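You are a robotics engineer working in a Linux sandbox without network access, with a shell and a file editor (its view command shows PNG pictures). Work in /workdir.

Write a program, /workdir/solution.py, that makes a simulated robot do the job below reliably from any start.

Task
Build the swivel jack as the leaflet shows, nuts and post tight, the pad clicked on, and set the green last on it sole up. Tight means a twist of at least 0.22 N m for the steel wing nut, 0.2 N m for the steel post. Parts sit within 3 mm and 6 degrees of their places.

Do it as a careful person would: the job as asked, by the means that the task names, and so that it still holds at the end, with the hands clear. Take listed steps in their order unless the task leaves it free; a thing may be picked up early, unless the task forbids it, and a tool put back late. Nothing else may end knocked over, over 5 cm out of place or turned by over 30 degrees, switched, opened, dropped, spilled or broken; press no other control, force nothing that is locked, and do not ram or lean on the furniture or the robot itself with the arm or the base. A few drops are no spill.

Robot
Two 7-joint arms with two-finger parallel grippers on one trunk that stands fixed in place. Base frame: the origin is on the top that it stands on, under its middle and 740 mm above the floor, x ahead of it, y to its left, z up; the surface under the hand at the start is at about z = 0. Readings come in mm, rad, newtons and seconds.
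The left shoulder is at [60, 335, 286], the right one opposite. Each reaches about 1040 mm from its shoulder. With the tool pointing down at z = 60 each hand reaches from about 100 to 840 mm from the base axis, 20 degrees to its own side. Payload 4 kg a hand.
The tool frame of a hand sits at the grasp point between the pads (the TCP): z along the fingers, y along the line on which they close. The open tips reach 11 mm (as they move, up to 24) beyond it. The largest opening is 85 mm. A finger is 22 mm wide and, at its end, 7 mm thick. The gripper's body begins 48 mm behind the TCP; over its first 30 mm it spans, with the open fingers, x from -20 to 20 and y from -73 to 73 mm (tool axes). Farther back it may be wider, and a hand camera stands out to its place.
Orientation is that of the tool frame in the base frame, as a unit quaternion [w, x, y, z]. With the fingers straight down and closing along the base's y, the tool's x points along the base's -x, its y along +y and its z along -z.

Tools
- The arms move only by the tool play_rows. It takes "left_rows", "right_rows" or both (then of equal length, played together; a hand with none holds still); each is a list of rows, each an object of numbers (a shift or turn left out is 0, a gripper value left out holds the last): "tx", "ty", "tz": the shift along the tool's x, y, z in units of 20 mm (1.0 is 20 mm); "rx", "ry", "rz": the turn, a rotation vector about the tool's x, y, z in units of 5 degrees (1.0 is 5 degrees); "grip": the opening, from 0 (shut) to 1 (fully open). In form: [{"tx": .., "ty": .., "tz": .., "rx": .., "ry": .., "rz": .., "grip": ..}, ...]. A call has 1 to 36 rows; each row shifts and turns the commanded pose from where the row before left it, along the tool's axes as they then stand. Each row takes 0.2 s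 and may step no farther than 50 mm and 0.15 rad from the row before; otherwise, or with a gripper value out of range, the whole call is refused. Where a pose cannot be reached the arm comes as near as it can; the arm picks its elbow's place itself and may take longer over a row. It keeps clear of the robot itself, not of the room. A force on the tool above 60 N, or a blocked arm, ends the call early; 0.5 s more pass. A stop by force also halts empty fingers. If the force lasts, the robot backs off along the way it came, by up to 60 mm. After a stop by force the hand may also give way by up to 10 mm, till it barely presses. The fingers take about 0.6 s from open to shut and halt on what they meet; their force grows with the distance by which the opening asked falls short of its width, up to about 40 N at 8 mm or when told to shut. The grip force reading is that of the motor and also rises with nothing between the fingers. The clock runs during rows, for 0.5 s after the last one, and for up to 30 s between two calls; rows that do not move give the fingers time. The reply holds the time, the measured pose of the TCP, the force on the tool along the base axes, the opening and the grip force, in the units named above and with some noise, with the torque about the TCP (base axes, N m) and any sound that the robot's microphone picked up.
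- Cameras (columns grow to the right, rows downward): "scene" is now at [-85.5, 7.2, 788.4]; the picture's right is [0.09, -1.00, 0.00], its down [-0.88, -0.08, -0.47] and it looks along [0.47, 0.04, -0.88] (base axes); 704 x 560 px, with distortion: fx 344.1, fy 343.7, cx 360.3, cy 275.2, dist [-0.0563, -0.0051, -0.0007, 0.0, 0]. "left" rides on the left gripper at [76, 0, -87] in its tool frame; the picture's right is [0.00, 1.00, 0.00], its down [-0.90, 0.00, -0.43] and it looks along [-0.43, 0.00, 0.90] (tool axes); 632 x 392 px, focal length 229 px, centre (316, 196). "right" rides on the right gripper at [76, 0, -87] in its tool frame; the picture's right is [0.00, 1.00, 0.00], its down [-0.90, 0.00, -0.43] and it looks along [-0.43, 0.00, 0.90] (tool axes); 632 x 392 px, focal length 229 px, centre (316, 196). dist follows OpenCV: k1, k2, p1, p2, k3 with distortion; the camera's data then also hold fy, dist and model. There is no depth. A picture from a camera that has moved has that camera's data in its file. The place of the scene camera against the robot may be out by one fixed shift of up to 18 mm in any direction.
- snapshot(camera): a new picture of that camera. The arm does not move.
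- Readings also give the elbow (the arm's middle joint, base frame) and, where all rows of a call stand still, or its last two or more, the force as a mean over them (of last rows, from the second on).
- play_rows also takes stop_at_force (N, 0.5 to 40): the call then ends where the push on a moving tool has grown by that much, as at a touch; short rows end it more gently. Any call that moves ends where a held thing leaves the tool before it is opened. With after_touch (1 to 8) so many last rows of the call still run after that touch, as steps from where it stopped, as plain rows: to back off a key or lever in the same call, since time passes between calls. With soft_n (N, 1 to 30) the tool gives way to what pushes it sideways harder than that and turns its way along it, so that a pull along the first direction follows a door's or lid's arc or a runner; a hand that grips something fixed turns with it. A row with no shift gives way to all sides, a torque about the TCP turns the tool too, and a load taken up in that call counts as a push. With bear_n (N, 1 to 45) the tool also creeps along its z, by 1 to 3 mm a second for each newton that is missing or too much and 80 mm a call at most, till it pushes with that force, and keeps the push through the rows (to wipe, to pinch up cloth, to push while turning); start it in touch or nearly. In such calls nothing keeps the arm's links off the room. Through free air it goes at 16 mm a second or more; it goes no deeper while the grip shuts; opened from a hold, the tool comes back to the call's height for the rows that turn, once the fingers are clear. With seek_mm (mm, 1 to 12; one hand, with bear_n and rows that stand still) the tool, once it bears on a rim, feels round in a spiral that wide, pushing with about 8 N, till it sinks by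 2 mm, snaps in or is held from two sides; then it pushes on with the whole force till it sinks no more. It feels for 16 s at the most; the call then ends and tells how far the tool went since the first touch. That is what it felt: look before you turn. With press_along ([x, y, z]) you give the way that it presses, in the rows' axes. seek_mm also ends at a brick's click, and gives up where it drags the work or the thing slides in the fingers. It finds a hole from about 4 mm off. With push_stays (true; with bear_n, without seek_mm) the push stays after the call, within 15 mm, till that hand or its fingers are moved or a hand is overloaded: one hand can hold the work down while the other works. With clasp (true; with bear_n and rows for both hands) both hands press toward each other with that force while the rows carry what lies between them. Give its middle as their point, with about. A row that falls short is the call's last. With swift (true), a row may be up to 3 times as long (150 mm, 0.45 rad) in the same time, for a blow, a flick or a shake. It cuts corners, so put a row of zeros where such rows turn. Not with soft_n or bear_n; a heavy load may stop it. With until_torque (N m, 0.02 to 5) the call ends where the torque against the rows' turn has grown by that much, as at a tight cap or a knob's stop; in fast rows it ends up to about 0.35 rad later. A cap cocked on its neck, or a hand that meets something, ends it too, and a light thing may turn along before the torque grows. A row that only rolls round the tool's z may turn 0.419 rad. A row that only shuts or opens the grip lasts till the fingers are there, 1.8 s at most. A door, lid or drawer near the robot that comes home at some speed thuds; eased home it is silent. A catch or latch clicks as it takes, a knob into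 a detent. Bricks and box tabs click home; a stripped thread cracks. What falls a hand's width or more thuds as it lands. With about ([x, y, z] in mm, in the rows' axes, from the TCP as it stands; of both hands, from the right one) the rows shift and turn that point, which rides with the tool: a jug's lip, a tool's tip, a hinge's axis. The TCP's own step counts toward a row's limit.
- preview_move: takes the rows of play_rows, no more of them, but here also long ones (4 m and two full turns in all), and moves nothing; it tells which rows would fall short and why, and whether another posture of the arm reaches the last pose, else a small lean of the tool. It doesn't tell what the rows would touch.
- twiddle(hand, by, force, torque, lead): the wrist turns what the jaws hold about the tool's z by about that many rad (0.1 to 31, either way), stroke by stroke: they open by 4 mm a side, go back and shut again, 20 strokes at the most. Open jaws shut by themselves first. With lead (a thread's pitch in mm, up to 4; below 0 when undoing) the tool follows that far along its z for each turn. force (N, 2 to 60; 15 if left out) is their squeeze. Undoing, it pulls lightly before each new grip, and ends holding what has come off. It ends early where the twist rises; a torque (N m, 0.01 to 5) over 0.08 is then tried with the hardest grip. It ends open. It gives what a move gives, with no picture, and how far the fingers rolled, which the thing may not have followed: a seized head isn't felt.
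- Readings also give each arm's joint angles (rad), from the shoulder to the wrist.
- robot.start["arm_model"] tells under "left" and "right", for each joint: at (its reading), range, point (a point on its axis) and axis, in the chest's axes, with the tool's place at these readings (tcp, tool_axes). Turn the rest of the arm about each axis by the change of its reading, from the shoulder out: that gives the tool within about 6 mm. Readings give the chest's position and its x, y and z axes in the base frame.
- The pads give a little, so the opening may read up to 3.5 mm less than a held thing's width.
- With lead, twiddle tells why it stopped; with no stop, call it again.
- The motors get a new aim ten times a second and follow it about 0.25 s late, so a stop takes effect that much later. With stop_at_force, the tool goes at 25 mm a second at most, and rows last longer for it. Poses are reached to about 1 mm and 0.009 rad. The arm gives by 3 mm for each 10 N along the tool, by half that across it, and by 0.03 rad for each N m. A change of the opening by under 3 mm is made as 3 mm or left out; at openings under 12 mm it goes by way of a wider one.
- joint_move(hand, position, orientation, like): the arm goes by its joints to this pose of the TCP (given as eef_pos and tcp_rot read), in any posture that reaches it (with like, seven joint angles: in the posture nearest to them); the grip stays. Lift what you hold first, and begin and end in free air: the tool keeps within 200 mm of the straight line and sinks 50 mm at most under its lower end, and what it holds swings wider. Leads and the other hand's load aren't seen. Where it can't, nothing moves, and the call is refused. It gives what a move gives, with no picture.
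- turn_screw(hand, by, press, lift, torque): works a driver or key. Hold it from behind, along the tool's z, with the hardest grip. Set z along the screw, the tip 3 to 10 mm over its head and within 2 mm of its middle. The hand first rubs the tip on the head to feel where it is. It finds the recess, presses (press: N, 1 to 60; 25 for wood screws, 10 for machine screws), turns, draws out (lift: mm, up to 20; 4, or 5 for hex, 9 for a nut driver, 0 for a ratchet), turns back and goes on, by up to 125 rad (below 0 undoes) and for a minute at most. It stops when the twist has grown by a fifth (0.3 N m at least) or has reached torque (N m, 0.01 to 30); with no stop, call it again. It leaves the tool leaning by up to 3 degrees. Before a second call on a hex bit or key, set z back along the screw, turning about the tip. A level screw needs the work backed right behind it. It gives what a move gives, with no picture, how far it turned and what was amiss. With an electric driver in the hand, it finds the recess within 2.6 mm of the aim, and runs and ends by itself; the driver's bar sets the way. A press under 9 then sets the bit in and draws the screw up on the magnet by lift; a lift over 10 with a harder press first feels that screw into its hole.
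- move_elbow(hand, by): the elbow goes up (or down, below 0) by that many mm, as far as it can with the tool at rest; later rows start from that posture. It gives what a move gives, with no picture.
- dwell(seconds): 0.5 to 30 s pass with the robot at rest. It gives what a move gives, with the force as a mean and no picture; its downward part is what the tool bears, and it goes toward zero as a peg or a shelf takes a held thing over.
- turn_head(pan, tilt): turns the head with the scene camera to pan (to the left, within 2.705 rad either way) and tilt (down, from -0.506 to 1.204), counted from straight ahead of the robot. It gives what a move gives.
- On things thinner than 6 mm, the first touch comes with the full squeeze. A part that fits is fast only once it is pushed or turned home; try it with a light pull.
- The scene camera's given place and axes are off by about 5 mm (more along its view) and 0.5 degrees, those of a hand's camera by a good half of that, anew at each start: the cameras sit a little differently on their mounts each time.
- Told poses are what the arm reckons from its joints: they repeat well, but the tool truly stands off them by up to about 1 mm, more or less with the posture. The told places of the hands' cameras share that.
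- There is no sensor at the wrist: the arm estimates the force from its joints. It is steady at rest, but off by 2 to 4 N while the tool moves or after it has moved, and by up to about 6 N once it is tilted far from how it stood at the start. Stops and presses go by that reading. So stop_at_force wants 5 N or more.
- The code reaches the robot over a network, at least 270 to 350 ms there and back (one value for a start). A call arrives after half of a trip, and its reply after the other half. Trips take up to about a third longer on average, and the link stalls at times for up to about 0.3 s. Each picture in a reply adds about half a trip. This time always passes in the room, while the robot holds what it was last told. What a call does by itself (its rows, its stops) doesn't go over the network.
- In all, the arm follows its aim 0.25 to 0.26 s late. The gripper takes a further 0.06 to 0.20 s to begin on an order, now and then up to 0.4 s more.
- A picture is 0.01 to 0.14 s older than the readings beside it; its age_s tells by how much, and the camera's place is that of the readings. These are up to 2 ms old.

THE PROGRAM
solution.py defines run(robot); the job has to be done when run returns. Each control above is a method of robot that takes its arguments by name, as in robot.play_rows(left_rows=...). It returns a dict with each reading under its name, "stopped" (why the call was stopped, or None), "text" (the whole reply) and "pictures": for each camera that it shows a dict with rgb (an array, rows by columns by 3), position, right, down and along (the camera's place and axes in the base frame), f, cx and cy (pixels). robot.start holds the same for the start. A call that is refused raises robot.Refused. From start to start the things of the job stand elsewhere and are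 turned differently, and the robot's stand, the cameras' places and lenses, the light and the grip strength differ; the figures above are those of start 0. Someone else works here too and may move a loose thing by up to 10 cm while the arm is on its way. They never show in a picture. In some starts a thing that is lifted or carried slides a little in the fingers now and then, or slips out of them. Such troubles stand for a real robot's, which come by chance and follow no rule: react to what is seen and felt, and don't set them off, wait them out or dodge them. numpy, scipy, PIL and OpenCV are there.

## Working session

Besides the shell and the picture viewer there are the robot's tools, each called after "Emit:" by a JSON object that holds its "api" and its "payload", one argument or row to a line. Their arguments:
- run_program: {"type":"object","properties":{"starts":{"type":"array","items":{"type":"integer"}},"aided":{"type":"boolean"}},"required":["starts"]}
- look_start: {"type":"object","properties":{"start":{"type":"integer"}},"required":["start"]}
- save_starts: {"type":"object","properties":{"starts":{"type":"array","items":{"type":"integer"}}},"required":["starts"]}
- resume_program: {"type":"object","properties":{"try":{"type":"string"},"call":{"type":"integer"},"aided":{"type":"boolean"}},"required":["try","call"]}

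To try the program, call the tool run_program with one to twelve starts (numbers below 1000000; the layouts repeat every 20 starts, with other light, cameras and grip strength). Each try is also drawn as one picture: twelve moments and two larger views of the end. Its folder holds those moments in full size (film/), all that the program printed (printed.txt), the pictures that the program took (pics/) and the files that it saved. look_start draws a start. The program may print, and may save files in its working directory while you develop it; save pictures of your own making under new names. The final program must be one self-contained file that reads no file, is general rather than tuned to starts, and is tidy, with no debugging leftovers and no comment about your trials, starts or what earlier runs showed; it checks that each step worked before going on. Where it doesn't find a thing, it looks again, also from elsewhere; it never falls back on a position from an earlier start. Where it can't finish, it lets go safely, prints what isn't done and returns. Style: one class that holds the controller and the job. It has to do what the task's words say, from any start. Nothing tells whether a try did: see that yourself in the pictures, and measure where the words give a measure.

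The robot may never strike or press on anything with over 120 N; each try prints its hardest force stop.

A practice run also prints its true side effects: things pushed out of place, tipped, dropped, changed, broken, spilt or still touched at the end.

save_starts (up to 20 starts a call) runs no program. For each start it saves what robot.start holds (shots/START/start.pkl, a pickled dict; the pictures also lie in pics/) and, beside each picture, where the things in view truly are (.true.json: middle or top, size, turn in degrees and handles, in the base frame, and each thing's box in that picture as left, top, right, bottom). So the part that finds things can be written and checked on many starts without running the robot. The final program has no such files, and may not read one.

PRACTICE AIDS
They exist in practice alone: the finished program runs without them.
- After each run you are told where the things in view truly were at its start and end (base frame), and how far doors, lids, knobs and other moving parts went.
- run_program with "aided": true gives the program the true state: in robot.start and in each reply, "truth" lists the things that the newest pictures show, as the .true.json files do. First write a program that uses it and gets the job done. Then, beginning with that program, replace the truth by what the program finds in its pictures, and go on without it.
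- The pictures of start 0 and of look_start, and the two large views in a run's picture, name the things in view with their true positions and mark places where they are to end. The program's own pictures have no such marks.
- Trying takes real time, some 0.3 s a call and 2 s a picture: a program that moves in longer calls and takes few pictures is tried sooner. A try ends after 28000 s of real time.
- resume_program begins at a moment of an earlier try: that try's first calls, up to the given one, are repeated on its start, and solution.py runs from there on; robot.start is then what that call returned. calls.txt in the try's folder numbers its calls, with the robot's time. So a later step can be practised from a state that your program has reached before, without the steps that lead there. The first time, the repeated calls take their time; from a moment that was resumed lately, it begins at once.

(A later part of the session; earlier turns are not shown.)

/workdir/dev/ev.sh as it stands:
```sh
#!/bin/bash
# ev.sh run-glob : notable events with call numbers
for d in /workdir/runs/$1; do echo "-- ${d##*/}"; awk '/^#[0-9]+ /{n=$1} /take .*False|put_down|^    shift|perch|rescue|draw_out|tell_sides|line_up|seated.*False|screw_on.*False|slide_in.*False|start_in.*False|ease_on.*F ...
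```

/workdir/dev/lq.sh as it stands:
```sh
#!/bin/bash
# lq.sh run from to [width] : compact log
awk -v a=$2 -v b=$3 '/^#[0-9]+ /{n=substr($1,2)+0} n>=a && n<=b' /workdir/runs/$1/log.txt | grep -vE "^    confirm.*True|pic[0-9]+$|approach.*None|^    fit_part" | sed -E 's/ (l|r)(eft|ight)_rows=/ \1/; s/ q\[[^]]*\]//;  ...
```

Emit:
{"api": "run_program", "payload": {
  "starts": [165,166,167,168,169,170,172,176,178,180]
}}

```text
start 165: the program ran to its end; ended at 1528 s after 737 calls; force stops 0; side effects: none; picture: runs/044_start165/film.png
truly, at the start (base frame, mm): spindle foot middle [253.0, 358.0, 40.0], turned -90.0 degrees; steel washer middle [223.0, 535.0, 22.0], turned -90.0 degrees; steel washer middle [273.0, 535.0, 22.0], turned -90.0 degrees; index block middle [202.0, 483.0, 25.0], turned -77.0 degrees; brass bearing ring middle [223.0, -224.0, 16.0], turned -76.0 degrees; swivel arm middle [412.0, 219.0, 63.0], turned -71.0 degrees; black collar middle [128.0, -82.0, 4.0], turned -153.0 degrees; brass last pin middle [438.0, -27.0, 33.0], turned -90.0 degrees; red index pin middle [395.0, 27.0, 21.0], turned 122.0 degrees; long toe sleeve middle [407.0, 80.0, 41.0], turned -92.0 degrees; yellow spacer middle [292.0, -224.0, 17.0], turned -34.0 degrees; yellow spacer middle [251.0, -4.0, 17.0], turned 40.0 degrees; toe saddle middle [441.0, -271.0, 16.0], turned -170.0 degrees; green last middle [406.0, 499.0, 66.0], turned 100.0 degrees; steel wing nut middle [132.0, 22.0, 9.0], turned 178.0 degrees; steel wing nut middle [206.0, -60.0, 21.0], turned 149.0 degrees
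truly, at the end (base frame, mm): spindle foot middle [252.0, 233.0, 52.0], turned -90.0 degrees; steel washer middle [303.0, 233.0, 36.0], turned -68.0 degrees; steel washer middle [198.0, 233.0, 36.0], turned -114.0 degrees; index block middle [251.0, 145.0, 37.0], turned -90.0 degrees; brass bearing ring middle [252.0, 233.0, 46.0], turned -136.0 degrees; swivel arm middle [251.0, 165.0, 101.0], turned -90.0 degrees; black collar middle [251.0, 233.0, 68.0], turned -153.0 degrees; brass last pin middle [252.0, 233.0, 107.0], turned -95.0 degrees; red index pin middle [251.0, 145.0, 60.0], turned 48.0 degrees; long toe sleeve middle [251.0, 93.0, 93.0], turned -92.0 degrees; green last middle [251.0, 167.0, 154.0], turned -90.0 degrees; steel wing nut middle [304.0, 233.0, 48.0], turned -137.0 degrees; steel wing nut middle [198.0, 233.0, 48.0], turned -127.0 degrees; steel post middle [252.0, 233.0, 86.0], turned -49.0 degrees; far heel margin middle [342.0, -723.0, 186.0], turned to 74.5 degrees (shut 0.0, open 80.0); near heel margin middle [284.0, -723.0, 186.0], turned to 77.1 degrees (shut 0.0, open 80.0)
truly, parts that move: far heel margin turns from 0 (shut) to 80 (open) degrees: 74.5 at the start, 74.5 to 74.5 on the way, 74.5 at the end; near heel margin turns from 0 (shut) to 80 (open) degrees: 77.1 at the start, 77.1 to 77.1 on the way, 77.1 at the end
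The jack is built and the last sits on it.

start 166: the program ran to its end; ended at 1498 s after 723 calls; force stops 0; side effects: none; picture: runs/044_start166/film.png
truly, at the start (base frame, mm): spindle foot middle [303.0, 308.0, 40.0], turned -90.0 degrees; steel washer middle [273.0, 485.0, 22.0], turned -90.0 degrees; steel washer middle [323.0, 485.0, 22.0], turned -90.0 degrees; index block middle [452.0, 281.0, 25.0], turned -102.0 degrees; brass bearing ring middle [119.0, -194.0, 4.0], turned 24.0 degrees; swivel arm middle [428.0, 133.0, 63.0], turned -99.0 degrees; black collar middle [334.0, -95.0, 16.0], turned 118.0 degrees; brass last pin middle [488.0, -77.0, 33.0], turned -90.0 degrees; red index pin middle [461.0, -268.0, 21.0], turned 82.0 degrees; long toe sleeve middle [419.0, -166.0, 41.0], turned -69.0 degrees; yellow spacer middle [273.0, -94.0, 17.0], turned 101.0 degrees; yellow spacer middle [107.0, 37.0, 5.0], turned 67.0 degrees; toe saddle middle [436.0, -87.0, 23.0], turned -27.0 degrees; green last middle [518.0, 468.0, 66.0], turned 81.0 degrees; steel wing nut middle [200.0, 21.0, 9.0], turned -45.0 degrees; steel wing nut middle [339.0, -274.0, 21.0], turned -58.0 degrees
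truly, at the end (base frame, mm): spindle foot middle [302.0, 183.0, 52.0], turned -90.0 degrees; steel washer middle [354.0, 183.0, 36.0], turned -90.0 degrees; steel washer middle [248.0, 183.0, 36.0], turned -91.0 degrees; index block middle [301.0, 95.0, 37.0], turned -90.0 degrees; brass bearing ring middle [302.0, 182.0, 46.0], turned 24.0 degrees; swivel arm middle [302.0, 116.0, 101.0], turned -90.0 degrees; black collar middle [302.0, 182.0, 68.0], turned 119.0 degrees; brass last pin middle [301.0, 183.0, 107.0], turned -90.0 degrees; red index pin middle [301.0, 95.0, 60.0], turned 79.0 degrees; long toe sleeve middle [302.0, 44.0, 93.0], turned -68.0 degrees; green last middle [300.0, 119.0, 154.0], turned -90.0 degrees; steel wing nut middle [354.0, 183.0, 48.0], turned 131.0 degrees; steel wing nut middle [248.0, 183.0, 48.0], turned 120.0 degrees; steel post middle [302.0, 183.0, 86.0], turned -100.0 degrees; near heel margin middle [333.0, -773.0, 186.0], turned to 77.1 degrees (shut 0.0, open 80.0); far heel margin middle [392.0, -773.0, 186.0], turned to 74.5 degrees (shut 0.0, open 80.0)
truly, parts that move: near heel margin turns from 0 (shut) to 80 (open) degrees: 77.1 at the start, 77.1 to 77.1 on the way, 77.1 at the end; far heel margin turns from 0 (shut) to 80 (open) degrees: 74.5 at the start, 74.5 to 74.5 on the way, 74.5 at the end
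The jack is built and the last sits on it.

start 167: the program ran to its end; ended at 1435 s after 729 calls; force stops 0; side effects: none; picture: runs/044_start167/film.png
truly, at the start (base frame, mm): spindle foot middle [303.0, 308.0, 40.0], turned -90.0 degrees; steel washer middle [273.0, 485.0, 22.0], turned -90.0 degrees; steel washer middle [323.0, 485.0, 22.0], turned -90.0 degrees; index block middle [294.0, 551.0, 20.0], turned -111.0 degrees; brass bearing ring middle [219.0, -253.0, 16.0], turned -170.0 degrees; swivel arm middle [472.0, 150.0, 63.0], turned -97.0 degrees; black collar middle [339.0, -246.0, 16.0], turned 148.0 degrees; brass last pin middle [488.0, -77.0, 33.0], turned -90.0 degrees; red index pin middle [415.0, 4.0, 21.0], turned 166.0 degrees; long toe sleeve middle [430.0, -115.0, 41.0], turned -136.0 degrees; yellow spacer middle [344.0, -39.0, 17.0], turned -4.0 degrees; yellow spacer middle [204.0, -63.0, 5.0], turned -145.0 degrees; toe saddle middle [486.0, -265.0, 23.0], turned -35.0 degrees; green last middle [424.0, 480.0, 66.0], turned 93.0 degrees; steel wing nut middle [156.0, -126.0, 8.0], turned -112.0 degrees; steel wing nut middle [265.0, -58.0, 20.0], turned 36.0 degrees
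truly, at the end (base frame, mm): spindle foot middle [302.0, 183.0, 52.0], turned -90.0 degrees; steel washer middle [355.0, 183.0, 36.0], turned -90.0 degrees; steel washer middle [248.0, 183.0, 36.0], turned -97.0 degrees; index block middle [301.0, 95.0, 37.0], turned -90.0 degrees; brass bearing ring middle [302.0, 183.0, 46.0], turned -172.0 degrees; swivel arm middle [300.0, 116.0, 101.0], turned -91.0 degrees; black collar middle [302.0, 183.0, 68.0], turned 147.0 degrees; brass last pin middle [302.0, 184.0, 107.0], turned -89.0 degrees; red index pin middle [301.0, 96.0, 60.0], turned -101.0 degrees; long toe sleeve middle [299.0, 43.0, 93.0], turned -136.0 degrees; yellow spacer middle [299.0, 43.0, 127.0], turned -145.0 degrees; green last middle [301.0, 119.0, 154.0], turned -90.0 degrees; steel wing nut middle [354.0, 183.0, 48.0], turned 131.0 degrees; steel wing nut middle [248.0, 183.0, 48.0], turned 108.0 degrees; steel post middle [302.0, 183.0, 86.0], turned 40.0 degrees; near heel margin middle [333.0, -773.0, 186.0], turned to 77.1 degrees (shut 0.0, open 80.0)
truly, parts that move: near heel margin turns from 0 (shut) to 80 (open) degrees: 77.1 at the start, 77.1 to 77.1 on the way, 77.1 at the end
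The jack is built and the last sits on it.

start 168: the program ran to its end; ended at 1487 s after 733 calls; force stops 0; side effects: none; picture: runs/044_start168/film.png
truly, at the start (base frame, mm): spindle foot middle [253.0, 308.0, 40.0], turned -90.0 degrees; steel washer middle [223.0, 485.0, 22.0], turned -90.0 degrees; steel washer middle [273.0, 485.0, 22.0], turned -90.0 degrees; index block middle [176.0, 440.0, 25.0], turned 102.0 degrees; brass bearing ring middle [15.0, -203.0, 4.0], turned 137.0 degrees; swivel arm middle [420.0, 179.0, 63.0], turned 116.0 degrees; black collar middle [158.0, -75.0, 11.0], turned -78.0 degrees; brass last pin middle [438.0, -77.0, 33.0], turned -90.0 degrees; red index pin middle [371.0, 24.0, 21.0], turned -78.0 degrees; long toe sleeve middle [420.0, -290.0, 41.0], turned -41.0 degrees; yellow spacer middle [254.0, -301.0, 17.0], turned -91.0 degrees; yellow spacer middle [294.0, -176.0, 17.0], turned 151.0 degrees; toe saddle middle [473.0, -221.0, 23.0], turned 16.0 degrees; green last middle [453.0, 507.0, 66.0], turned 62.0 degrees; steel wing nut middle [123.0, -11.0, 9.0], turned 61.0 degrees; steel wing nut middle [185.0, -150.0, 21.0], turned -175.0 degrees
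truly, at the end (base frame, mm): spindle foot middle [251.0, 183.0, 52.0], turned -90.0 degrees; steel washer middle [303.0, 183.0, 36.0], turned -97.0 degrees; steel washer middle [197.0, 183.0, 36.0], turned -105.0 degrees; index block middle [251.0, 95.0, 37.0], turned 90.0 degrees; brass bearing ring middle [251.0, 183.0, 46.0], turned 137.0 degrees; swivel arm middle [251.0, 116.0, 101.0], turned -90.0 degrees; black collar middle [251.0, 183.0, 68.0], turned -81.0 degrees; brass last pin middle [251.0, 183.0, 107.0], turned -90.0 degrees; red index pin middle [251.0, 96.0, 60.0], turned -77.0 degrees; long toe sleeve middle [250.0, 44.0, 93.0], turned -41.0 degrees; yellow spacer middle [251.0, 43.0, 127.0], turned -91.0 degrees; green last middle [250.0, 118.0, 154.0], turned -90.0 degrees; steel wing nut middle [304.0, 183.0, 48.0], turned 132.0 degrees; steel wing nut middle [198.0, 183.0, 48.0], turned -127.0 degrees; steel post middle [251.0, 183.0, 86.0], turned 142.0 degrees; far heel margin middle [342.0, -773.0, 186.0], turned to 74.5 degrees (shut 0.0, open 80.0)
truly, parts that move: far heel margin turns from 0 (shut) to 80 (open) degrees: 74.5 at the start, 74.5 to 74.5 on the way, 74.5 at the end
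The jack is built and the last sits on it.

start 169: the program ran to its end; ended at 1519 s after 737 calls; force stops 0; side effects: none; picture: runs/044_start169/film.png
truly, at the start (base frame, mm): spindle foot middle [253.0, 258.0, 40.0], turned -90.0 degrees; steel washer middle [223.0, 435.0, 22.0], turned -90.0 degrees; steel washer middle [273.0, 435.0, 22.0], turned -90.0 degrees; index block middle [246.0, 476.0, 25.0], turned 83.0 degrees; brass bearing ring middle [177.0, -299.0, 16.0], turned -169.0 degrees; swivel arm middle [405.0, 150.0, 63.0], turned -98.0 degrees; black collar middle [98.0, -205.0, 4.0], turned -60.0 degrees; brass last pin middle [438.0, -127.0, 33.0], turned -90.0 degrees; red index pin middle [465.0, -225.0, 21.0], turned 45.0 degrees; long toe sleeve middle [440.0, -82.0, 41.0], turned 67.0 degrees; yellow spacer middle [178.0, -113.0, 17.0], turned -95.0 degrees; yellow spacer middle [161.0, -211.0, 13.0], turned 103.0 degrees; toe saddle middle [444.0, -312.0, 23.0], turned -56.0 degrees; green last middle [456.0, 440.0, 66.0], turned 134.0 degrees; steel wing nut middle [313.0, -310.0, 21.0], turned -155.0 degrees; steel wing nut middle [279.0, -247.0, 21.0], turned -169.0 degrees
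truly, at the end (base frame, mm): spindle foot middle [251.0, 133.0, 52.0], turned -90.0 degrees; steel washer middle [304.0, 133.0, 36.0], turned -99.0 degrees; steel washer middle [198.0, 132.0, 36.0], turned -90.0 degrees; index block middle [251.0, 44.0, 37.0], turned 90.0 degrees; brass bearing ring middle [251.0, 132.0, 46.0], turned 146.0 degrees; swivel arm middle [251.0, 65.0, 101.0], turned -90.0 degrees; black collar middle [251.0, 133.0, 68.0], turned -46.0 degrees; brass last pin middle [251.0, 133.0, 107.0], turned -91.0 degrees; red index pin middle [251.0, 45.0, 60.0], turned 90.0 degrees; long toe sleeve middle [252.0, -7.0, 93.0], turned 66.0 degrees; green last middle [249.0, 68.0, 154.0], turned -91.0 degrees; steel wing nut middle [304.0, 133.0, 48.0], turned 119.0 degrees; steel wing nut middle [198.0, 133.0, 48.0], turned -121.0 degrees; steel post middle [251.0, 133.0, 86.0], turned 153.0 degrees; far heel margin middle [342.0, -823.0, 186.0], turned to 74.5 degrees (shut 0.0, open 80.0); near heel margin middle [283.0, -823.0, 186.0], turned to 77.1 degrees (shut 0.0, open 80.0)
truly, parts that move: far heel margin turns from 0 (shut) to 80 (open) degrees: 74.5 at the start, 74.5 to 74.5 on the way, 74.5 at the end; near heel margin turns from 0 (shut) to 80 (open) degrees: 77.1 at the start, 77.1 to 77.1 on the way, 77.1 at the end
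The jack is built and the last sits on it.

start 170: the program ran to its end; ended at 1658 s after 792 calls; force stops 0; side effects: none; picture: runs/044_start170/film.png
truly, at the start (base frame, mm): spindle foot middle [431.0, 462.0, 40.0], turned -90.0 degrees; steel washer middle [223.0, 585.0, 22.0], turned -90.0 degrees; steel washer middle [273.0, 585.0, 22.0], turned -90.0 degrees; index block middle [248.0, 503.0, 25.0], turned -90.0 degrees; brass bearing ring middle [193.0, -171.0, 16.0], turned -75.0 degrees; swivel arm middle [439.0, 288.0, 63.0], turned -91.0 degrees; black collar middle [325.0, -38.0, 16.0], turned 13.0 degrees; brass last pin middle [438.0, 23.0, 33.0], turned -90.0 degrees; red index pin middle [368.0, 89.0, 21.0], turned 104.0 degrees; long toe sleeve middle [397.0, -90.0, 41.0], turned -79.0 degrees; yellow spacer middle [341.0, -132.0, 17.0], turned -156.0 degrees; yellow spacer middle [112.0, 64.0, 5.0], turned -44.0 degrees; toe saddle middle [397.0, -193.0, 23.0], turned 38.0 degrees; green last middle [441.0, 604.0, 66.0], turned 24.0 degrees; steel wing nut middle [149.0, -28.0, 9.0], turned -108.0 degrees; steel wing nut middle [147.0, -78.0, 9.0], turned 35.0 degrees
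truly, at the end (base frame, mm): spindle foot middle [251.0, 283.0, 52.0], turned -90.0 degrees; steel washer middle [303.0, 283.0, 36.0], turned -89.0 degrees; steel washer middle [197.0, 283.0, 36.0], turned 112.0 degrees; index block middle [251.0, 195.0, 37.0], turned -90.0 degrees; brass bearing ring middle [251.0, 283.0, 46.0], turned -104.0 degrees; swivel arm middle [251.0, 215.0, 101.0], turned -90.0 degrees; black collar middle [251.0, 283.0, 68.0], turned 12.0 degrees; brass last pin middle [251.0, 283.0, 107.0], turned -121.0 degrees; red index pin middle [251.0, 195.0, 60.0], turned -101.0 degrees; long toe sleeve middle [250.0, 143.0, 93.0], turned -49.0 degrees; green last middle [251.0, 218.0, 154.0], turned -90.0 degrees; steel wing nut middle [198.0, 283.0, 48.0], turned -175.0 degrees; steel wing nut middle [304.0, 283.0, 48.0], turned 147.0 degrees; steel post middle [251.0, 283.0, 86.0], turned -85.0 degrees; far heel margin middle [342.0, -673.0, 186.0], turned to 74.5 degrees (shut 0.0, open 80.0); near heel margin middle [283.0, -673.0, 186.0], turned to 77.1 degrees (shut 0.0, open 80.0)
truly, parts that move: far heel margin turns from 0 (shut) to 80 (open) degrees: 74.5 at the start, 74.5 to 74.5 on the way, 74.5 at the end; near heel margin turns from 0 (shut) to 80 (open) degrees: 77.1 at the start, 77.1 to 77.1 on the way, 77.1 at the end
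The jack is built and the last sits on it.

start 172: the program ran to its end; ended at 1646 s after 789 calls; force stops 0; side effects: none; picture: runs/044_start172/film.png
truly, at the start (base frame, mm): spindle foot middle [333.0, 550.0, 36.0], turned -87.0 degrees; steel washer middle [273.0, 485.0, 22.0], turned -90.0 degrees; steel washer middle [323.0, 485.0, 22.0], turned -90.0 degrees; index block middle [226.0, 412.0, 25.0], turned -103.0 degrees; brass bearing ring middle [117.0, -191.0, 4.0], turned 8.0 degrees; swivel arm middle [436.0, 112.0, 63.0], turned 82.0 degrees; black collar middle [323.0, -272.0, 16.0], turned -90.0 degrees; brass last pin middle [488.0, -77.0, 33.0], turned -90.0 degrees; red index pin middle [418.0, -236.0, 21.0], turned 46.0 degrees; long toe sleeve middle [474.0, -239.0, 41.0], turned 88.0 degrees; yellow spacer middle [367.0, -122.0, 17.0], turned -76.0 degrees; yellow spacer middle [355.0, -70.0, 17.0], turned 5.0 degrees; toe saddle middle [432.0, -166.0, 23.0], turned -17.0 degrees; green last middle [459.0, 377.0, 66.0], turned -90.0 degrees; steel wing nut middle [282.0, -41.0, 21.0], turned -172.0 degrees; steel wing nut middle [165.0, -4.0, 9.0], turned 125.0 degrees
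truly, at the end (base frame, mm): spindle foot middle [301.0, 182.0, 52.0], turned -91.0 degrees; steel washer middle [354.0, 182.0, 36.0], turned -90.0 degrees; steel washer middle [248.0, 183.0, 36.0], turned -115.0 degrees; index block middle [301.0, 94.0, 37.0], turned -90.0 degrees; brass bearing ring middle [301.0, 182.0, 46.0], turned 7.0 degrees; swivel arm middle [301.0, 115.0, 101.0], turned -90.0 degrees; black collar middle [301.0, 182.0, 68.0], turned -91.0 degrees; brass last pin middle [301.0, 183.0, 107.0], turned -90.0 degrees; red index pin middle [301.0, 95.0, 60.0], turned 63.0 degrees; long toe sleeve middle [301.0, 43.0, 93.0], turned 85.0 degrees; yellow spacer middle [301.0, 42.0, 127.0], turned -76.0 degrees; green last middle [301.0, 118.0, 154.0], turned -90.0 degrees; steel wing nut middle [354.0, 183.0, 48.0], turned -157.0 degrees; steel wing nut middle [248.0, 183.0, 48.0], turned 121.0 degrees; steel post middle [301.0, 182.0, 86.0], turned -99.0 degrees; near heel margin middle [333.0, -773.0, 186.0], turned to 77.1 degrees (shut 0.0, open 80.0)
truly, parts that move: near heel margin turns from 0 (shut) to 80 (open) degrees: 77.1 at the start, 77.1 to 77.1 on the way, 77.1 at the end
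The jack is built and the last sits on it.

start 176: the program ran to its end; ended at 1476 s after 707 calls; force stops 0; side effects: none; picture: runs/044_start176/film.png
truly, at the start (base frame, mm): spindle foot middle [303.0, 208.0, 40.0], turned -90.0 degrees; steel washer middle [273.0, 385.0, 22.0], turned -90.0 degrees; steel washer middle [323.0, 385.0, 22.0], turned -90.0 degrees; index block middle [240.0, 304.0, 25.0], turned 104.0 degrees; brass bearing ring middle [254.0, -392.0, 16.0], turned -118.0 degrees; swivel arm middle [477.0, -42.0, 63.0], turned -89.0 degrees; black collar middle [268.0, -216.0, 16.0], turned 105.0 degrees; brass last pin middle [488.0, -177.0, 33.0], turned -90.0 degrees; red index pin middle [420.0, -76.0, 21.0], turned -60.0 degrees; long toe sleeve middle [522.0, -271.0, 41.0], turned 90.0 degrees; yellow spacer middle [256.0, -159.0, 17.0], turned -165.0 degrees; yellow spacer middle [41.0, -96.0, 5.0], turned -56.0 degrees; toe saddle middle [462.0, -342.0, 23.0], turned 18.0 degrees; green last middle [478.0, 383.0, 66.0], turned 66.0 degrees; steel wing nut middle [185.0, -146.0, 9.0], turned -128.0 degrees; steel wing nut middle [339.0, -272.0, 21.0], turned 10.0 degrees
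truly, at the end (base frame, mm): spindle foot middle [301.0, 83.0, 52.0], turned -90.0 degrees; steel washer middle [354.0, 82.0, 36.0], turned -111.0 degrees; steel washer middle [248.0, 83.0, 36.0], turned -90.0 degrees; index block middle [301.0, -5.0, 37.0], turned 90.0 degrees; brass bearing ring middle [301.0, 83.0, 46.0], turned -118.0 degrees; swivel arm middle [301.0, 16.0, 101.0], turned -90.0 degrees; black collar middle [301.0, 83.0, 68.0], turned 120.0 degrees; brass last pin middle [301.0, 83.0, 107.0], turned -90.0 degrees; red index pin middle [301.0, -5.0, 60.0], turned -50.0 degrees; long toe sleeve middle [302.0, -57.0, 93.0], turned 110.0 degrees; yellow spacer middle [302.0, -57.0, 127.0], turned -165.0 degrees; yellow spacer middle [302.0, -56.0, 137.0], turned -56.0 degrees; green last middle [301.0, 19.0, 154.0], turned -90.0 degrees; steel wing nut middle [354.0, 83.0, 48.0], turned 118.0 degrees; steel wing nut middle [248.0, 83.0, 48.0], turned 41.0 degrees; steel post middle [301.0, 83.0, 86.0], turned 37.0 degrees
The jack is built and the last sits on it.

start 178: the program ran to its end; ended at 1454 s after 728 calls; force stops 0; side effects: none; picture: runs/044_start178/film.png
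truly, at the start (base frame, mm): spindle foot middle [303.0, 308.0, 40.0], turned -90.0 degrees; steel washer middle [273.0, 485.0, 22.0], turned -90.0 degrees; steel washer middle [323.0, 485.0, 22.0], turned -90.0 degrees; index block middle [347.0, 426.0, 25.0], turned -91.0 degrees; brass bearing ring middle [239.0, -245.0, 16.0], turned -56.0 degrees; swivel arm middle [451.0, 139.0, 63.0], turned 125.0 degrees; black collar middle [322.0, -163.0, 16.0], turned -81.0 degrees; brass last pin middle [488.0, -77.0, 33.0], turned -90.0 degrees; red index pin middle [457.0, -158.0, 21.0], turned -94.0 degrees; long toe sleeve middle [445.0, -196.0, 41.0], turned 93.0 degrees; yellow spacer middle [146.0, -162.0, 5.0], turned -150.0 degrees; yellow spacer middle [174.0, 32.0, 5.0], turned -141.0 degrees; toe saddle middle [491.0, -238.0, 23.0], turned -174.0 degrees; green last middle [459.0, 377.0, 66.0], turned -90.0 degrees; steel wing nut middle [198.0, -66.0, 9.0], turned 91.0 degrees; steel wing nut middle [384.0, -257.0, 20.0], turned 98.0 degrees
truly, at the end (base frame, mm): spindle foot middle [301.0, 183.0, 52.0], turned -90.0 degrees; steel washer middle [354.0, 183.0, 36.0], turned -90.0 degrees; steel washer middle [248.0, 184.0, 36.0], turned -88.0 degrees; index block middle [301.0, 95.0, 37.0], turned 90.0 degrees; brass bearing ring middle [301.0, 182.0, 46.0], turned -58.0 degrees; swivel arm middle [301.0, 115.0, 101.0], turned -90.0 degrees; black collar middle [301.0, 182.0, 68.0], turned -81.0 degrees; brass last pin middle [301.0, 183.0, 107.0], turned -90.0 degrees; red index pin middle [301.0, 94.0, 60.0], turned -137.0 degrees; long toe sleeve middle [301.0, 43.0, 93.0], turned 93.0 degrees; yellow spacer middle [302.0, 42.0, 127.0],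 turned -150.0 degrees; green last middle [299.0, 118.0, 154.0], turned -90.0 degrees; steel wing nut middle [354.0, 183.0, 48.0], turned 135.0 degrees; steel wing nut middle [248.0, 183.0, 48.0], turned 122.0 degrees; steel post middle [301.0, 183.0, 86.0], turned 71.0 degrees; near heel margin middle [333.0, -773.0, 186.0], turned to 77.1 degrees (shut 0.0, open 80.0)
truly, parts that move: near heel margin turns from 0 (shut) to 80 (open) degrees: 77.1 at the start, 77.1 to 77.1 on the way, 77.1 at the end
The jack is built and the last sits on it.

start 180: the program ran to its end; ended at 2022 s after 887 calls; force stops 1, the hardest at 60 N; side effects: none; picture: runs/044_start180/film.png
truly, at the start (base frame, mm): spindle foot middle [253.0, 258.0, 40.0], turned -90.0 degrees; steel washer middle [223.0, 435.0, 22.0], turned -90.0 degrees; steel washer middle [273.0, 435.0, 22.0], turned -90.0 degrees; index block middle [284.0, 389.0, 25.0], turned 85.0 degrees; brass bearing ring middle [174.0, -301.0, 16.0], turned -48.0 degrees; swivel arm middle [398.0, 169.0, 63.0], turned 105.0 degrees; black collar middle [276.0, -253.0, 16.0], turned 170.0 degrees; brass last pin middle [438.0, -127.0, 33.0], turned -90.0 degrees; red index pin middle [484.0, -180.0, 26.0], turned 165.0 degrees; long toe sleeve middle [491.0, -234.0, 29.0], turned 31.0 degrees; yellow spacer middle [233.0, -118.0, 17.0], turned -162.0 degrees; yellow spacer middle [334.0, -100.0, 17.0], turned -7.0 degrees; toe saddle middle [447.0, -74.0, 23.0], turned -14.0 degrees; green last middle [441.0, 410.0, 66.0], turned 121.0 degrees; steel wing nut middle [184.0, -101.0, 21.0], turned 176.0 degrees; steel wing nut middle [342.0, -334.0, 21.0], turned -126.0 degrees
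truly, at the end (base frame, mm): spindle foot middle [251.0, 134.0, 52.0], turned -90.0 degrees; steel washer middle [303.0, 135.0, 36.0], turned -90.0 degrees; steel washer middle [198.0, 134.0, 36.0], turned -90.0 degrees; index block middle [250.0, 47.0, 37.0], turned 90.0 degrees; swivel arm middle [249.0, 67.0, 101.0], turned -92.0 degrees; black collar middle [112.0, 45.0, 4.0], turned -109.0 degrees; brass last pin middle [251.0, 134.0, 107.0], turned -90.0 degrees; red index pin middle [249.0, 46.0, 60.0], turned -170.0 degrees; long toe sleeve middle [248.0, -6.0, 93.0], turned 38.0 degrees; yellow spacer middle [247.0, -6.0, 127.0], turned -164.0 degrees; yellow spacer middle [386.0, 3.0, 17.0], turned -120.0 degrees; toe saddle middle [447.0, -74.0, 23.0], turned -14.0 degrees; green last middle [441.0, 410.0, 66.0], turned 121.0 degrees; steel wing nut middle [303.0, 135.0, 48.0], turned 115.0 degrees; steel wing nut middle [197.0, 134.0, 48.0], turned 88.0 degrees; steel post middle [251.0, 134.0, 86.0], turned -160.0 degrees
Stopped because the spacer could not be put in its place. Not fitted: last, saddle, pad, spacer.
```

```bash
cd /workdir; dev/ev.sh '044_*' | cut -c1-900; grep "=====" runs/044_start180/log.txt
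```

```text
-- 044_start165
#52 take_stock ; #69REFUSED joint_move it found no way there; nothing moved; #274 put_down left ; #274 shift <wing nut s0.41> ; #423 ease_on left -> False ; #588 seek; 
-- 044_start166
#50 take_stock ; #278 put_down left ; #278 shift <wing nut s0.54> ; 
-- 044_start167
#46 take_stock ; #60REFUSED joint_move it found no way there; nothing moved; #68 seek; #372 seek; #447 seated <index pin s0.45> left -> False ; #447 lock_arm <index pin s0.45> left -> False ; #450 perch left <index pin s0.45> -> ; #458 rescue left <index pin s0.45> -> True ; #466 tell_sides left <post s0.27> ; #475 tell_sides left <post s0.33> ; 
-- 044_start168
#47 take_stock ; #280 put_down left ; #280 shift <wing nut s0.37> ; #442 take <collar s0.45> -> False ; 
-- 044_start169
#49 take_stock ; #80 seek; #410 seek; #472 rescue left <post s0.35> -> False ; #477 put_down left ; 
-- 044_start170
#47 take_stock ; #73 DROP; #74 rescue left <spindle foot s0.38> -> False ; #147 put_down left ; #147 shift <wing nut s0.38> ; #203 take_stock ; #219 put_down left ; #219 shift <wing nut s0.38> ; #630 seek; #743 DROP thud; #744 hand_over ; 
-- 044_start172
#70 take_stock ; #104 seek; #306 put_down left ; #306 shift <wing nut s0.39> ; #629 seek; #672 take <spacer s0.61> -> False ; 
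-- 044_start176
#48 take_stock ; 
-- 044_start178
#48 take_stock ; #281 put_down left ; #281 shift <wing nut s0.48> ; #565 seek; #679 DROP; #681 take <last s0.36> -> False ; 
-- 044_start180
#17 BLOCKED; #53 take_stock ; #456 seated <index pin s0.50> right -> False ; #465 DROP; #469 seated <index pin s0.50> left -> False ; #469 lock_arm <index pin s0.50> right -> False ; #473 perch right <index pin s0.50> ; #473 rescue right <index pin s0.50> -> False ; #496 take <index pin s0.14> -> False ; #507 take <index pin s0.24> -> False ; #518 put_down right ; #518 shift <index pin s0.24> ; #551 seated <index pin s0.56> right -> False ; #551 lock_arm <index pin s0.56> right -> False ; #554 perch right <index pin s0.56> -> ; #562 rescue right <index pin s0.56> -> True ; #678 seek; #680 seek; #701 seek; #703 seek; #709 seated <spacer s0.58> right -> False ; #712 perch right <spacer s0.58> ; #712 rescue right <spacer s0.58> -> False ; #727 seek; #729 seek; #729 slide_in right -> False ; #737 seek; #739 seek; #739 slide_in right -> False ; #747 seek; #749 seek; #749 slide_in right -> Fal
===== survey  done at call 53 t 98.2
===== fit_part index block done at call 69 t 154.7
===== fit_part spindle foot done at call 85 t 180.5
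===== fit_part washer done at call 111 t 218.6
===== fit_part washer done at call 137 t 258.1
===== fit_part wing nut done at call 244 t 487.2
===== fit_part wing nut done at call 368 t 763.2
===== fit_part bearing ring done at call 389 t 798.2
===== fit_part swivel arm done at call 410 t 839.7
===== fit_part collar done at call 429 t 874.1
===== fit_part index pin done at call 562 t 1100.3
===== fit_part post done at call 636 t 1262.4
===== fit_part brass pin done at call 663 t 1307.9
===== fit_part sleeve done at call 686 t 1375.8
```

```bash
cd /workdir && dev/lq.sh 044_start180 12 20 220; dev/lq.sh 044_start180 420 565 150 | grep -v "preview_move"
```

```text
#14 t29 r9 p[39.3,-182.4,203.8] F[-0.1,0.7,-1.7] Mz-0.02 w85.2 
#17 t37 r29 p[121.3,-300.8,400.5] F[-0.5,0.4,-1.6] Mz-0.14 w85.2 stops so far: 1 r10 the arm was blocked (arm near the robot's body)
#19 t42 r11 p[334.2,-640.0,290.5] F[-2.4,3.3,-1.0] Mz-0.02 w85.2 stops so far: 1
#20 t48 joint_move hand=right p[427.7,-744.0,329.8] F[-3.9,1.6,-1.3] Mz0.04 w85.2 stops so far: 1
 untwist right 2.30 -> True 
 held collar w31.5 in_hand [2.5 -0.1 23. ] seems [-0.8 -0. 1.2] turn -1.0
#421 t862 r9 sf=14 p[277.5,-254.1,78.9] F[-0.5,3.2,-1.1] Mz-0.1 w31.5 stops so far: 1
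 take -> True 
#423 t866 r11 p[252.1,133.0,143.7] F[-0.8,0.6,0.2] Mz0.0 w31.5 stops so far: 1
 regard collar still [0.1 0.3 0.7] turn -0.3 sup 0.65
 refit_bed [0.2 -0.5 0.1] yaw-0.03 sup0.66 True
 refit spindle foot [-0.2 0.2 -0. ] sup0.45
#425 t868 r3 p[252.0,131.4,111.3] F[-1.7,2.0,-0.5] Mz-0.16 w31.5 stops so far: 1
#426 t871 r10 sf=9 p[252.4,131.3,91.3] F[0.5,2.7,3.6] Mz0.14 w31.5 stops so far: 1
 lower h=0.5 of 17 off(tool) [-0. 0.]
 slide_in right . [252.3 131.4 90.8 -161.4 66.7 16.8] -> True 
#427 t872 r1 p[252.4,131.1,90.1] F[0.6,2.9,1.0] Mz0.1 w40.5 stops so far: 1
#428 t874 r4 p[252.1,131.2,152.5] F[-1.1,4.0,-3.5] Mz-0.02 w40.5 stops so far: 1
 refit_bed [0.3 0.1 0. ] yaw-0.01 sup0.65 True
 refit collar [-0.2 -0.2 0. ] sup0.50
 seated <collar [250.9 132.9 63.8 -0.1] s0.54> right [250.8 133. 63.8 -0.1] -> True 
===== fit_part collar done at call 429 t 874.1
#431 t878 r9 p[484.1,-179.0,124.5] F[0.5,2.7,-0.6] Mz-0.08 w84.8 stops so far: 1
 approach <index pin [484. -179.4 0. -3.5] s0.50> . -> <plan right.6 at[484. -179.4 60.3] lean0 slant0 open36> 
#434 t884 r14 sf=9 p[483.7,-179.3,60.6] F[-2.1,1.9,1.1] Mz0.02 w36.0 stops so far: 1
#435 t886 r1 p[483.8,-179.2,61.0] F[-2.0,2.0,1.5] Mz0.02 w17.5 stops so far: 1
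 held index pin w17.5 in_hand [-0.1 0.5 34.6] seems [0.5 -0. -0.8] turn -0.5
#437 t888 r8 sf=14 p[483.5,-179.3,100.7] F[-2.1,2.6,0.4] Mz0.06 w17.5 stops so far: 1
 take -> True 
#439 t892 r13 p[251.3,46.0,161.1] F[0.1,2.2,-0.5] Mz-0.04 w17.5 stops so far: 1
 regard index pin still [0.4 -0.4 -0.4] turn -1.1 sup 0.60
 refit_bed [0.1 0.2 0.1] yaw-0.01 sup0.65 True
 refit swivel arm [-0.3 0.2 -0. ] sup0.49
#441 t894 r3 p[252.3,45.8,127.3] F[-1.5,4.1,-0.9] Mz-0.03 w17.5 stops so far: 1
#442 t897 r8 sf=6 p[250.9,45.9,114.8] F[-1.3,1.8,0.6] Mz0.1 w17.5 stops so far: 1
 lower h=20.3 of 30 off(tool) [-0.7 0. ]
 start_in right . [251.5 45.7 94.5 -173.8 46.8 0.1] -> True 
#443 t898 r1 p[250.5,45.1,114.1] F[0.1,-0.1,0.4] Mz-0.01 w26.8 stops so far: 2,the hardest at 60 N r1 the force on the tool passed its limit at 60 N (
#444 t900 r3 p[250.4,46.2,170.3] F[0.3,2.7,-3.1] Mz-0.13 w26.5 stops so far: 2,the hardest at 60 N
#446 t904 r16 p[250.4,45.7,171.2] F[-0.8,0.9,-1.1] Mz-0.24 w85.2 stops so far: 2,the hardest at 60 N
 refit_bed [-0.2 0.5 -0.1] yaw0.22 sup0.65 True
 refit swivel arm [-0.5 ] sup0.25
#448 t908 c1 r12 sf=9 p[242.3,47.1,115.8] F[-0.7,3.1,2.0] Mz0.07 w45.2 stops so far: 2,the hardest at 60 N
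#449 t910 r1 p[242.4,47.5,116.3] F[-0.6,3.9,2.5] Mz0.04 w15.5 stops so far: 2,the hardest at 60 N
#450 t912 r10 sf=9 p[250.7,49.8,108.1] F[-1.0,6.2,2.1] Mz-0.06 w15.5 stops so far: 2,the hardest at 60 N r10 FORCE
#451 t914 r1 p[250.7,49.9,108.3] F[-0.4,2.2,1.5] Mz-0.07 w30.0 stops so far: 2,the hardest at 60 N
#452 t916 r4 p[250.6,47.0,168.8] F[-0.1,0.5,-0.7] Mz-0.02 w30.0 stops so far: 2,the hardest at 60 N
 refit_bed [0.1 0.2 0.1] yaw-0.00 sup0.63 True
 refit index pin [0. -0.1 0. ] sup0.13
#455 t919 r2 p[250.7,60.2,168.4] F[-1.5,2.3,-0.4] Mz-0.03 w85.2 stops so far: 2,the hardest at 60 N
 refit_bed [0.1 0.4 -0.1] yaw0.02 sup0.63 True
 refit index pin [0. 0. -0.] sup0.07
 seated <index pin [251.1 46.7 33.8 -89.7] s0.50> right [250.8 46.1 33.9 -89.8] -> False 
#458 t925 r23 p[332.4,-639.8,289.9] F[-1.9,2.9,-1.0] Mz-0.01 w85.2 stops so far: 2,the hardest at 60 N
#460 t931 l18 p[243.0,47.6,172.2] F[0.6,-0.6,-1.5] Mz-0.01 w85.2 stops so far: 2,the hardest at 60 N
 refit_bed [-0.8 -0.3 0.1] yaw-0.03 sup0.63 True
 refit swivel arm [1.6 ] sup0.35
#462 t936 c1 l12 sf=9 p[248.4,46.0,117.3] F[-0.7,-1.0,-1.4] Mz0.0 w45.2 stops so far: 2,the hardest at 60 N
#463 t937 l1 p[248.7,46.0,117.3] F[-0.9,-0.6,0.2] Mz-0.03 w0.0 stops so far: 2,the hardest at 60 N
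#464 t940 l8 sf=12 p[249.1,46.0,116.7] F[-1.4,-0.5,0.8] Mz-0.12 w0.0 stops so far: 2,the hardest at 60 N r7 FORCE
#465 t941 l3 p[248.4,46.5,157.4] F[-0.6,-1.1,-1.7] Mz-0.07 w0.0 stops so far: 2,the hardest at 60 N r3 the held thing left the tool
 refit_bed [0.1 ] yaw-0.01 sup0.64 True
 refit index pin [0. -0. 0.] sup0.12
#468 t943 l3 p[251.1,111.6,151.7] F[-0.6,-1.5,-1.0] Mz-0.01 w84.8 stops so far: 2,the hardest at 60 N
 refit_bed [-0.3 -0.2 0.1] yaw0.02 sup0.66 True
 refit index pin [-0.1 ] sup0.08
 seated <index pin [250. 46.3 34. -89.8] s0.50> left [250.2 46.5 33.9 -89.8] -> False 
 lock_arm <index pin [250. 46.3 34. -89.8] s0.50> right [251.2 45.4 33.9 -0.1] -> False 
#471 t948 r16 p[250.8,39.6,254.5] F[1.5,-18.1,4.7] Mz-0.3 w34.8 stops so far: 2,the hardest at 60 N
#472 t949 r1 p[251.3,44.1,254.2] F[2.7,-22.1,5.7] Mz-0.49 w34.8 stops so far: 2,the hardest at 60 N
 refit_bed [0.3 0.1 -0. ] yaw0.00 sup0.63 True
 perch right <index pin [250. 46.3 34. -89.8] s0.50> . -> None 
 rescue right <index pin [250. 46.3 34. -89.8] s0.50> . -> False 
#475 t955 l20 p[335.7,640.0,289.8] F[-0.5,-0.4,-1.1] Mz-0.06 w84.8 stops so far: 2,the hardest at 60 N
#477 t957 r3 p[198.8,100.1,161.3] F[-1.0,2.6,0.6] Mz-0.04 w85.2 stops so far: 2,the hardest at 60 N
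#478 t958 r1 p[201.9,94.6,163.7] F[-1.7,1.5,0.8] Mz-0.07 w85.2 stops so far: 2,the hardest at 60 N
 spot -> None <index pin [246.4 42.3 64. 1.1] s0.36>
#481 t962 r3 p[246.0,42.0,189.6] F[-0.5,3.3,0.3] Mz-0.2 w85.2 stops so far: 2,the hardest at 60 N
#484 t968 r13 p[230.4,46.5,160.9] F[-3.9,-1.3,1.3] Mz0.2 w85.2 stops so far: 2,the hardest at 60 N
#487 t974 r11 p[247.0,43.7,189.4] F[-1.9,1.3,-0.2] Mz0.1 w85.2 stops so far: 2,the hardest at 60 N
#490 t979 r4 p[257.8,34.3,190.1] F[-1.3,2.5,0.3] Mz-0.18 w85.2 stops so far: 2,the hardest at 60 N
 approach <index pin [250.8 33.4 64. -0.1] s0.14> . -> <plan right.6 at[250.8 33.4 124.2] lean0 slant0 open36> 
#493 t985 r16 sf=9 p[249.9,33.5,124.5] F[-0.2,3.2,1.7] Mz-0.12 w36.0 stops so far: 2,the hardest at 60 N
#494 t986 r1 p[250.4,33.2,124.5] F[-0.1,3.1,1.8] Mz-0.11 w0.0 stops so far: 2,the hardest at 60 N
#495 t988 r1 p[250.4,33.2,124.5] F[-0.1,3.1,1.7] Mz-0.12 w36.0 stops so far: 2,the hardest at 60 N
 shun right [250.8 33.4 124.2 -155.9 90. 0. ] -> None 
#496 t989 r3 p[250.5,33.1,185.1] F[-0.4,2.1,-1.7] Mz-0.03 w36.0 stops so far: 2,the hardest at 60 N
 take -> False 
#498 t992 r5 p[202.4,81.9,162.7] F[-0.4,-0.1,-1.7] Mz-0.14 w85.2 stops so far: 2,the hardest at 60 N
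 spot -> None <index pin [246.1 40.5 64. -1.6] s0.35>
#501 t996 r3 p[243.8,41.7,188.5] F[-1.7,2.1,0.1] Mz-0.09 w85.2 stops so far: 2,the hardest at 60 N
 approach <index pin [253.3 35.6 64. -2. ] s0.24> . -> <plan right c1.1 at[246.7 39.5 122.9] lean12 slant12 open36> 
#504 t1002 r15 sf=9 p[247.1,38.8,122.2] F[-3.1,1.0,-0.1] Mz-0.07 w36.0 stops so far: 2,the hardest at 60 N
#505 t1004 r1 p[246.8,39.5,122.9] F[-1.1,0.9,-0.5] Mz-0.1 w0.0 stops so far: 2,the hardest at 60 N
#506 t1005 r1 p[246.8,39.5,122.9] F[-1.1,0.9,-0.4] Mz-0.11 w36.0 stops so far: 2,the hardest at 60 N
 shun right [246.7 39.5 122.9 170. -45.6 17.9] -> None 
#507 t1007 r3 p[246.5,39.7,183.5] F[-1.4,1.0,-1.6] Mz-0.25 w36.0 stops so far: 2,the hardest at 60 N
 take -> False 
 shun right [252.4 39.1 90.6 103.6 135. -10.9] -> None 
#509 t1013 r20 p[253.1,39.0,150.6] F[-2.7,1.8,1.6] Mz0.0 w28.0 stops so far: 2,the hardest at 60 N
#510 t1017 r14 sf=9 p[252.7,39.0,92.8] F[-3.8,2.4,5.8] Mz0.12 w28.0 stops so far: 2,the hardest at 60 N
#511 t1018 r1 p[252.8,38.9,93.1] F[-3.2,2.5,6.0] Mz0.1 w18.0 stops so far: 2,the hardest at 60 N
 held index pin w18.0 in_hand [-2.5 -0.4 3.8] seems [2.7 0.3 -2.2] turn -1.2
#513 t1021 r8 sf=14 p[253.1,38.5,131.2] F[-2.3,0.9,-0.3] Mz0.05 w18.0 stops so far: 2,the hardest at 60 N
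#515 t1024 r8 p[415.0,37.4,66.6] F[0.4,2.4,0.6] Mz-0.16 w18.0 stops so far: 2,the hardest at 60 N
#516 t1026 r10 sf=7 p[415.2,37.8,65.2] F[-0.4,1.4,2.2] Mz-0.01 w18.0 stops so far: 2,the hardest at 60 N r3 FORCE
#517 t1027 r1 p[415.3,37.8,65.1] F[0.0,1.5,1.2] Mz-0.01 w27.2 stops so far: 2,the hardest at 60 N
#518 t1028 r3 p[414.8,37.8,125.0] F[-0.1,1.4,-2.0] Mz-0.13 w27.2 stops so far: 2,the hardest at 60 N
 put_down right -> None 
 shift <index pin [415.7 34.5 12.1 -1.9] s0.24> -> None 
#520 t1032 r12 p[366.7,-13.5,162.8] F[-0.8,1.0,0.0] Mz-0.05 w85.2 stops so far: 2,the hardest at 60 N
 spot -> None <index pin [413.8 44.1 21.1 54.4 77.6 -54.4] s0.65>
#523 t1036 r11 p[433.1,-7.9,117.9] F[0.6,4.7,0.8] Mz-0.13 w85.2 stops so far: 2,the hardest at 60 N
#526 t1040 r7 p[432.8,-10.3,103.2] F[-0.3,3.6,-0.2] Mz-0.06 w85.2 stops so far: 2,the hardest at 60 N
 approach <index pin [413.9 44.1 21.1 54.4 77.6 -54.4] s0.56> . -> <plan right c4.2 at[433.4 -9.8 37.7] lean43 slant47 open36> 
#529 t1045 r15 sf=9 p[433.6,-10.0,36.6] F[0.8,2.4,0.9] Mz-0.03 w35.5 stops so far: 2,the hardest at 60 N
#530 t1046 r1 p[433.6,-10.1,36.8] F[0.6,2.2,1.0] Mz-0.04 w17.5 stops so far: 2,the hardest at 60 N
 held index pin w17.5 in_hand [9.7 -0. 33.6] seems [-2.5 -0. 5.3] turn 2.3
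#532 t1049 r8 sf=14 p[433.5,-10.2,77.5] F[0.0,3.2,-2.6] Mz-0.1 w17.5 stops so far: 2,the hardest at 60 N
 take -> True 
#533 t1054 move_elbow hand=right by=173.04961795986708 p[433.4,-9.8,77.5] F[-0.5,1.9,-1.1] Mz-0.04 w17.5 stops so far: 2,the hardest at 60 N
#535 t1059 r19 p[239.5,57.9,158.0] F[-2.4,2.4,-0.3] Mz-0.19 w17.5 stops so far: 2,the hardest at 60 N
 regard index pin still [0.5 0.6 -1.1] turn -2.5 sup 0.58
 refit_bed [0.9 0. -0.3] yaw0.05 sup0.49 True
 refit swivel arm [-0.2 -0.1 -0. ] sup0.13
#537 t1061 c1 r3 p[239.3,57.0,123.7] F[-2.4,1.3,2.7] Mz-0.02 w17.5 stops so far: 2,the hardest at 60 N
#538 t1064 r8 sf=6 p[239.4,56.5,112.1] F[-2.8,-2.7,3.4] Mz-0.01 w17.5 stops so far: 2,the hardest at 60 N
 lower h=21.1 of 30 off(tool) [-14.8 -0.5]
 start_in right . [239.3 57.2 91. 53.4 128.5 -20.9] -> True 
#539 t1065 r1 p[239.2,57.7,112.1] F[-2.3,-0.4,1.3] Mz0.16 w26.5 stops so far: 2,the hardest at 60 N
#540 t1066 r3 p[238.6,58.1,166.4] F[-3.3,1.5,0.7] Mz0.04 w26.5 stops so far: 2,the hardest at 60 N
#542 t1071 r12 p[250.4,46.3,171.2] F[-1.9,3.2,-1.8] Mz0.02 w85.2 stops so far: 2,the hardest at 60 N
 refit_bed [-0.2 -0.2 0.2] yaw-0.02 sup0.65 True
 refit swivel arm [-0.2 -0.2 0. ] sup0.36
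#544 t1074 r11 sf=9 p[249.8,45.7,115.4] F[-1.3,0.8,-0.7] Mz0.05 w45.2 stops so far: 2,the hardest at 60 N
#545 t1076 r1 p[249.7,45.8,115.6] F[-2.4,1.2,-1.4] Mz-0.07 w0.0 stops so far: 2,the hardest at 60 N
#546 t1078 r8 sf=12 p[249.8,46.5,112.6] F[-1.4,2.0,-0.4] Mz-0.12 w0.0 stops so far: 2,the hardest at 60 N r8 FORCE
#547 t1080 r4 p[249.9,45.6,172.9] F[-2.5,1.8,-3.0] Mz-0.14 w0.0 stops so far: 2,the hardest at 60 N
 refit_bed [-0. -0.2 -0.1] yaw0.01 sup0.66 True
 refit index pin [0. 0.1 -0. ] sup0.16
#550 t1082 r2 p[250.6,59.9,168.5] F[-2.0,2.9,0.0] Mz0.15 w85.2 stops so far: 2,the hardest at 60 N
 refit_bed [-0.1 0.3 -0. ] yaw0.01 sup0.64 True
 refit index pin [0. 0. -0.] sup0.17
 seated <index pin [251. 46.5 33.8 -89.7] s0.56> right [251.1 46.3 33.9 -89.7] -> False 
 lock_arm <index pin [251. 46.5 33.8 -89.7] s0.56> right [250.3 46. 33.7 -45.3] -> False 
#553 t1087 r14 p[238.9,57.6,160.5] F[-2.5,1.6,1.1] Mz0.05 w35.5 stops so far: 2,the hardest at 60 N
 refit_bed [0.3 -0.1 0. ] yaw-0.02 sup0.47 True
 perch right <index pin [251. 46.5 33.8 -89.7] s0.56> . -> [251.3 46.5 36.9 2.3 1. -90. ] 
#556 t1091 r12 p[251.2,45.6,171.0] F[-2.5,3.3,-1.2] Mz-0.09 w84.8 stops so far: 2,the hardest at 60 N
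 refit_bed [-0. 0.2 -0. ] yaw-0.01 sup0.64 True
 refit swivel arm [0. -0.1 0. ] sup0.35
#558 t1094 r11 sf=9 p[250.1,46.5,115.3] F[-1.1,1.6,-0.2] Mz-0.01 w44.8 stops so far: 2,the hardest at 60 N
#559 t1096 r1 p[250.0,46.8,115.5] F[-0.8,1.7,0.7] Mz-0.02 w0.0 stops so far: 2,the hardest at 60 N
#560 t1099 r8 sf=12 p[250.0,46.9,112.6] F[-0.1,2.5,1.3] Mz-0.14 w0.0 stops so far: 2,the hardest at 60 N r8 FORCE
#561 t1100 r3 p[250.1,47.3,173.0] F[-0.6,1.9,-1.0] Mz-0.02 w0.0 stops so far: 2,the hardest at 60 N
 refit_bed [0. -0.6 0.1] yaw0.00 sup0.65 True
 refit index pin [0. -0.1 0. ] sup0.20
 seated <index pin [251.2 45.9 33.9 -89.7] s0.56> right [251.2 46.5 33.8 -89.7] -> True 
 lock_arm <index pin [251.2 45.9 33.9 -89.7] s0.56> right [250.9 45.7 33.8 -90.1] -> True 
 rescue right <index pin [251.2 45.9 33.9 -89.7] s0.56> . -> True 
===== fit_part index pin done at call 562 t 1100.3
#564 t1104 r8 p[128.5,-86.9,91.0] F[-1.8,2.4,1.5] Mz0.06 w84.8 stops so far: 2,the hardest at 60 N
```

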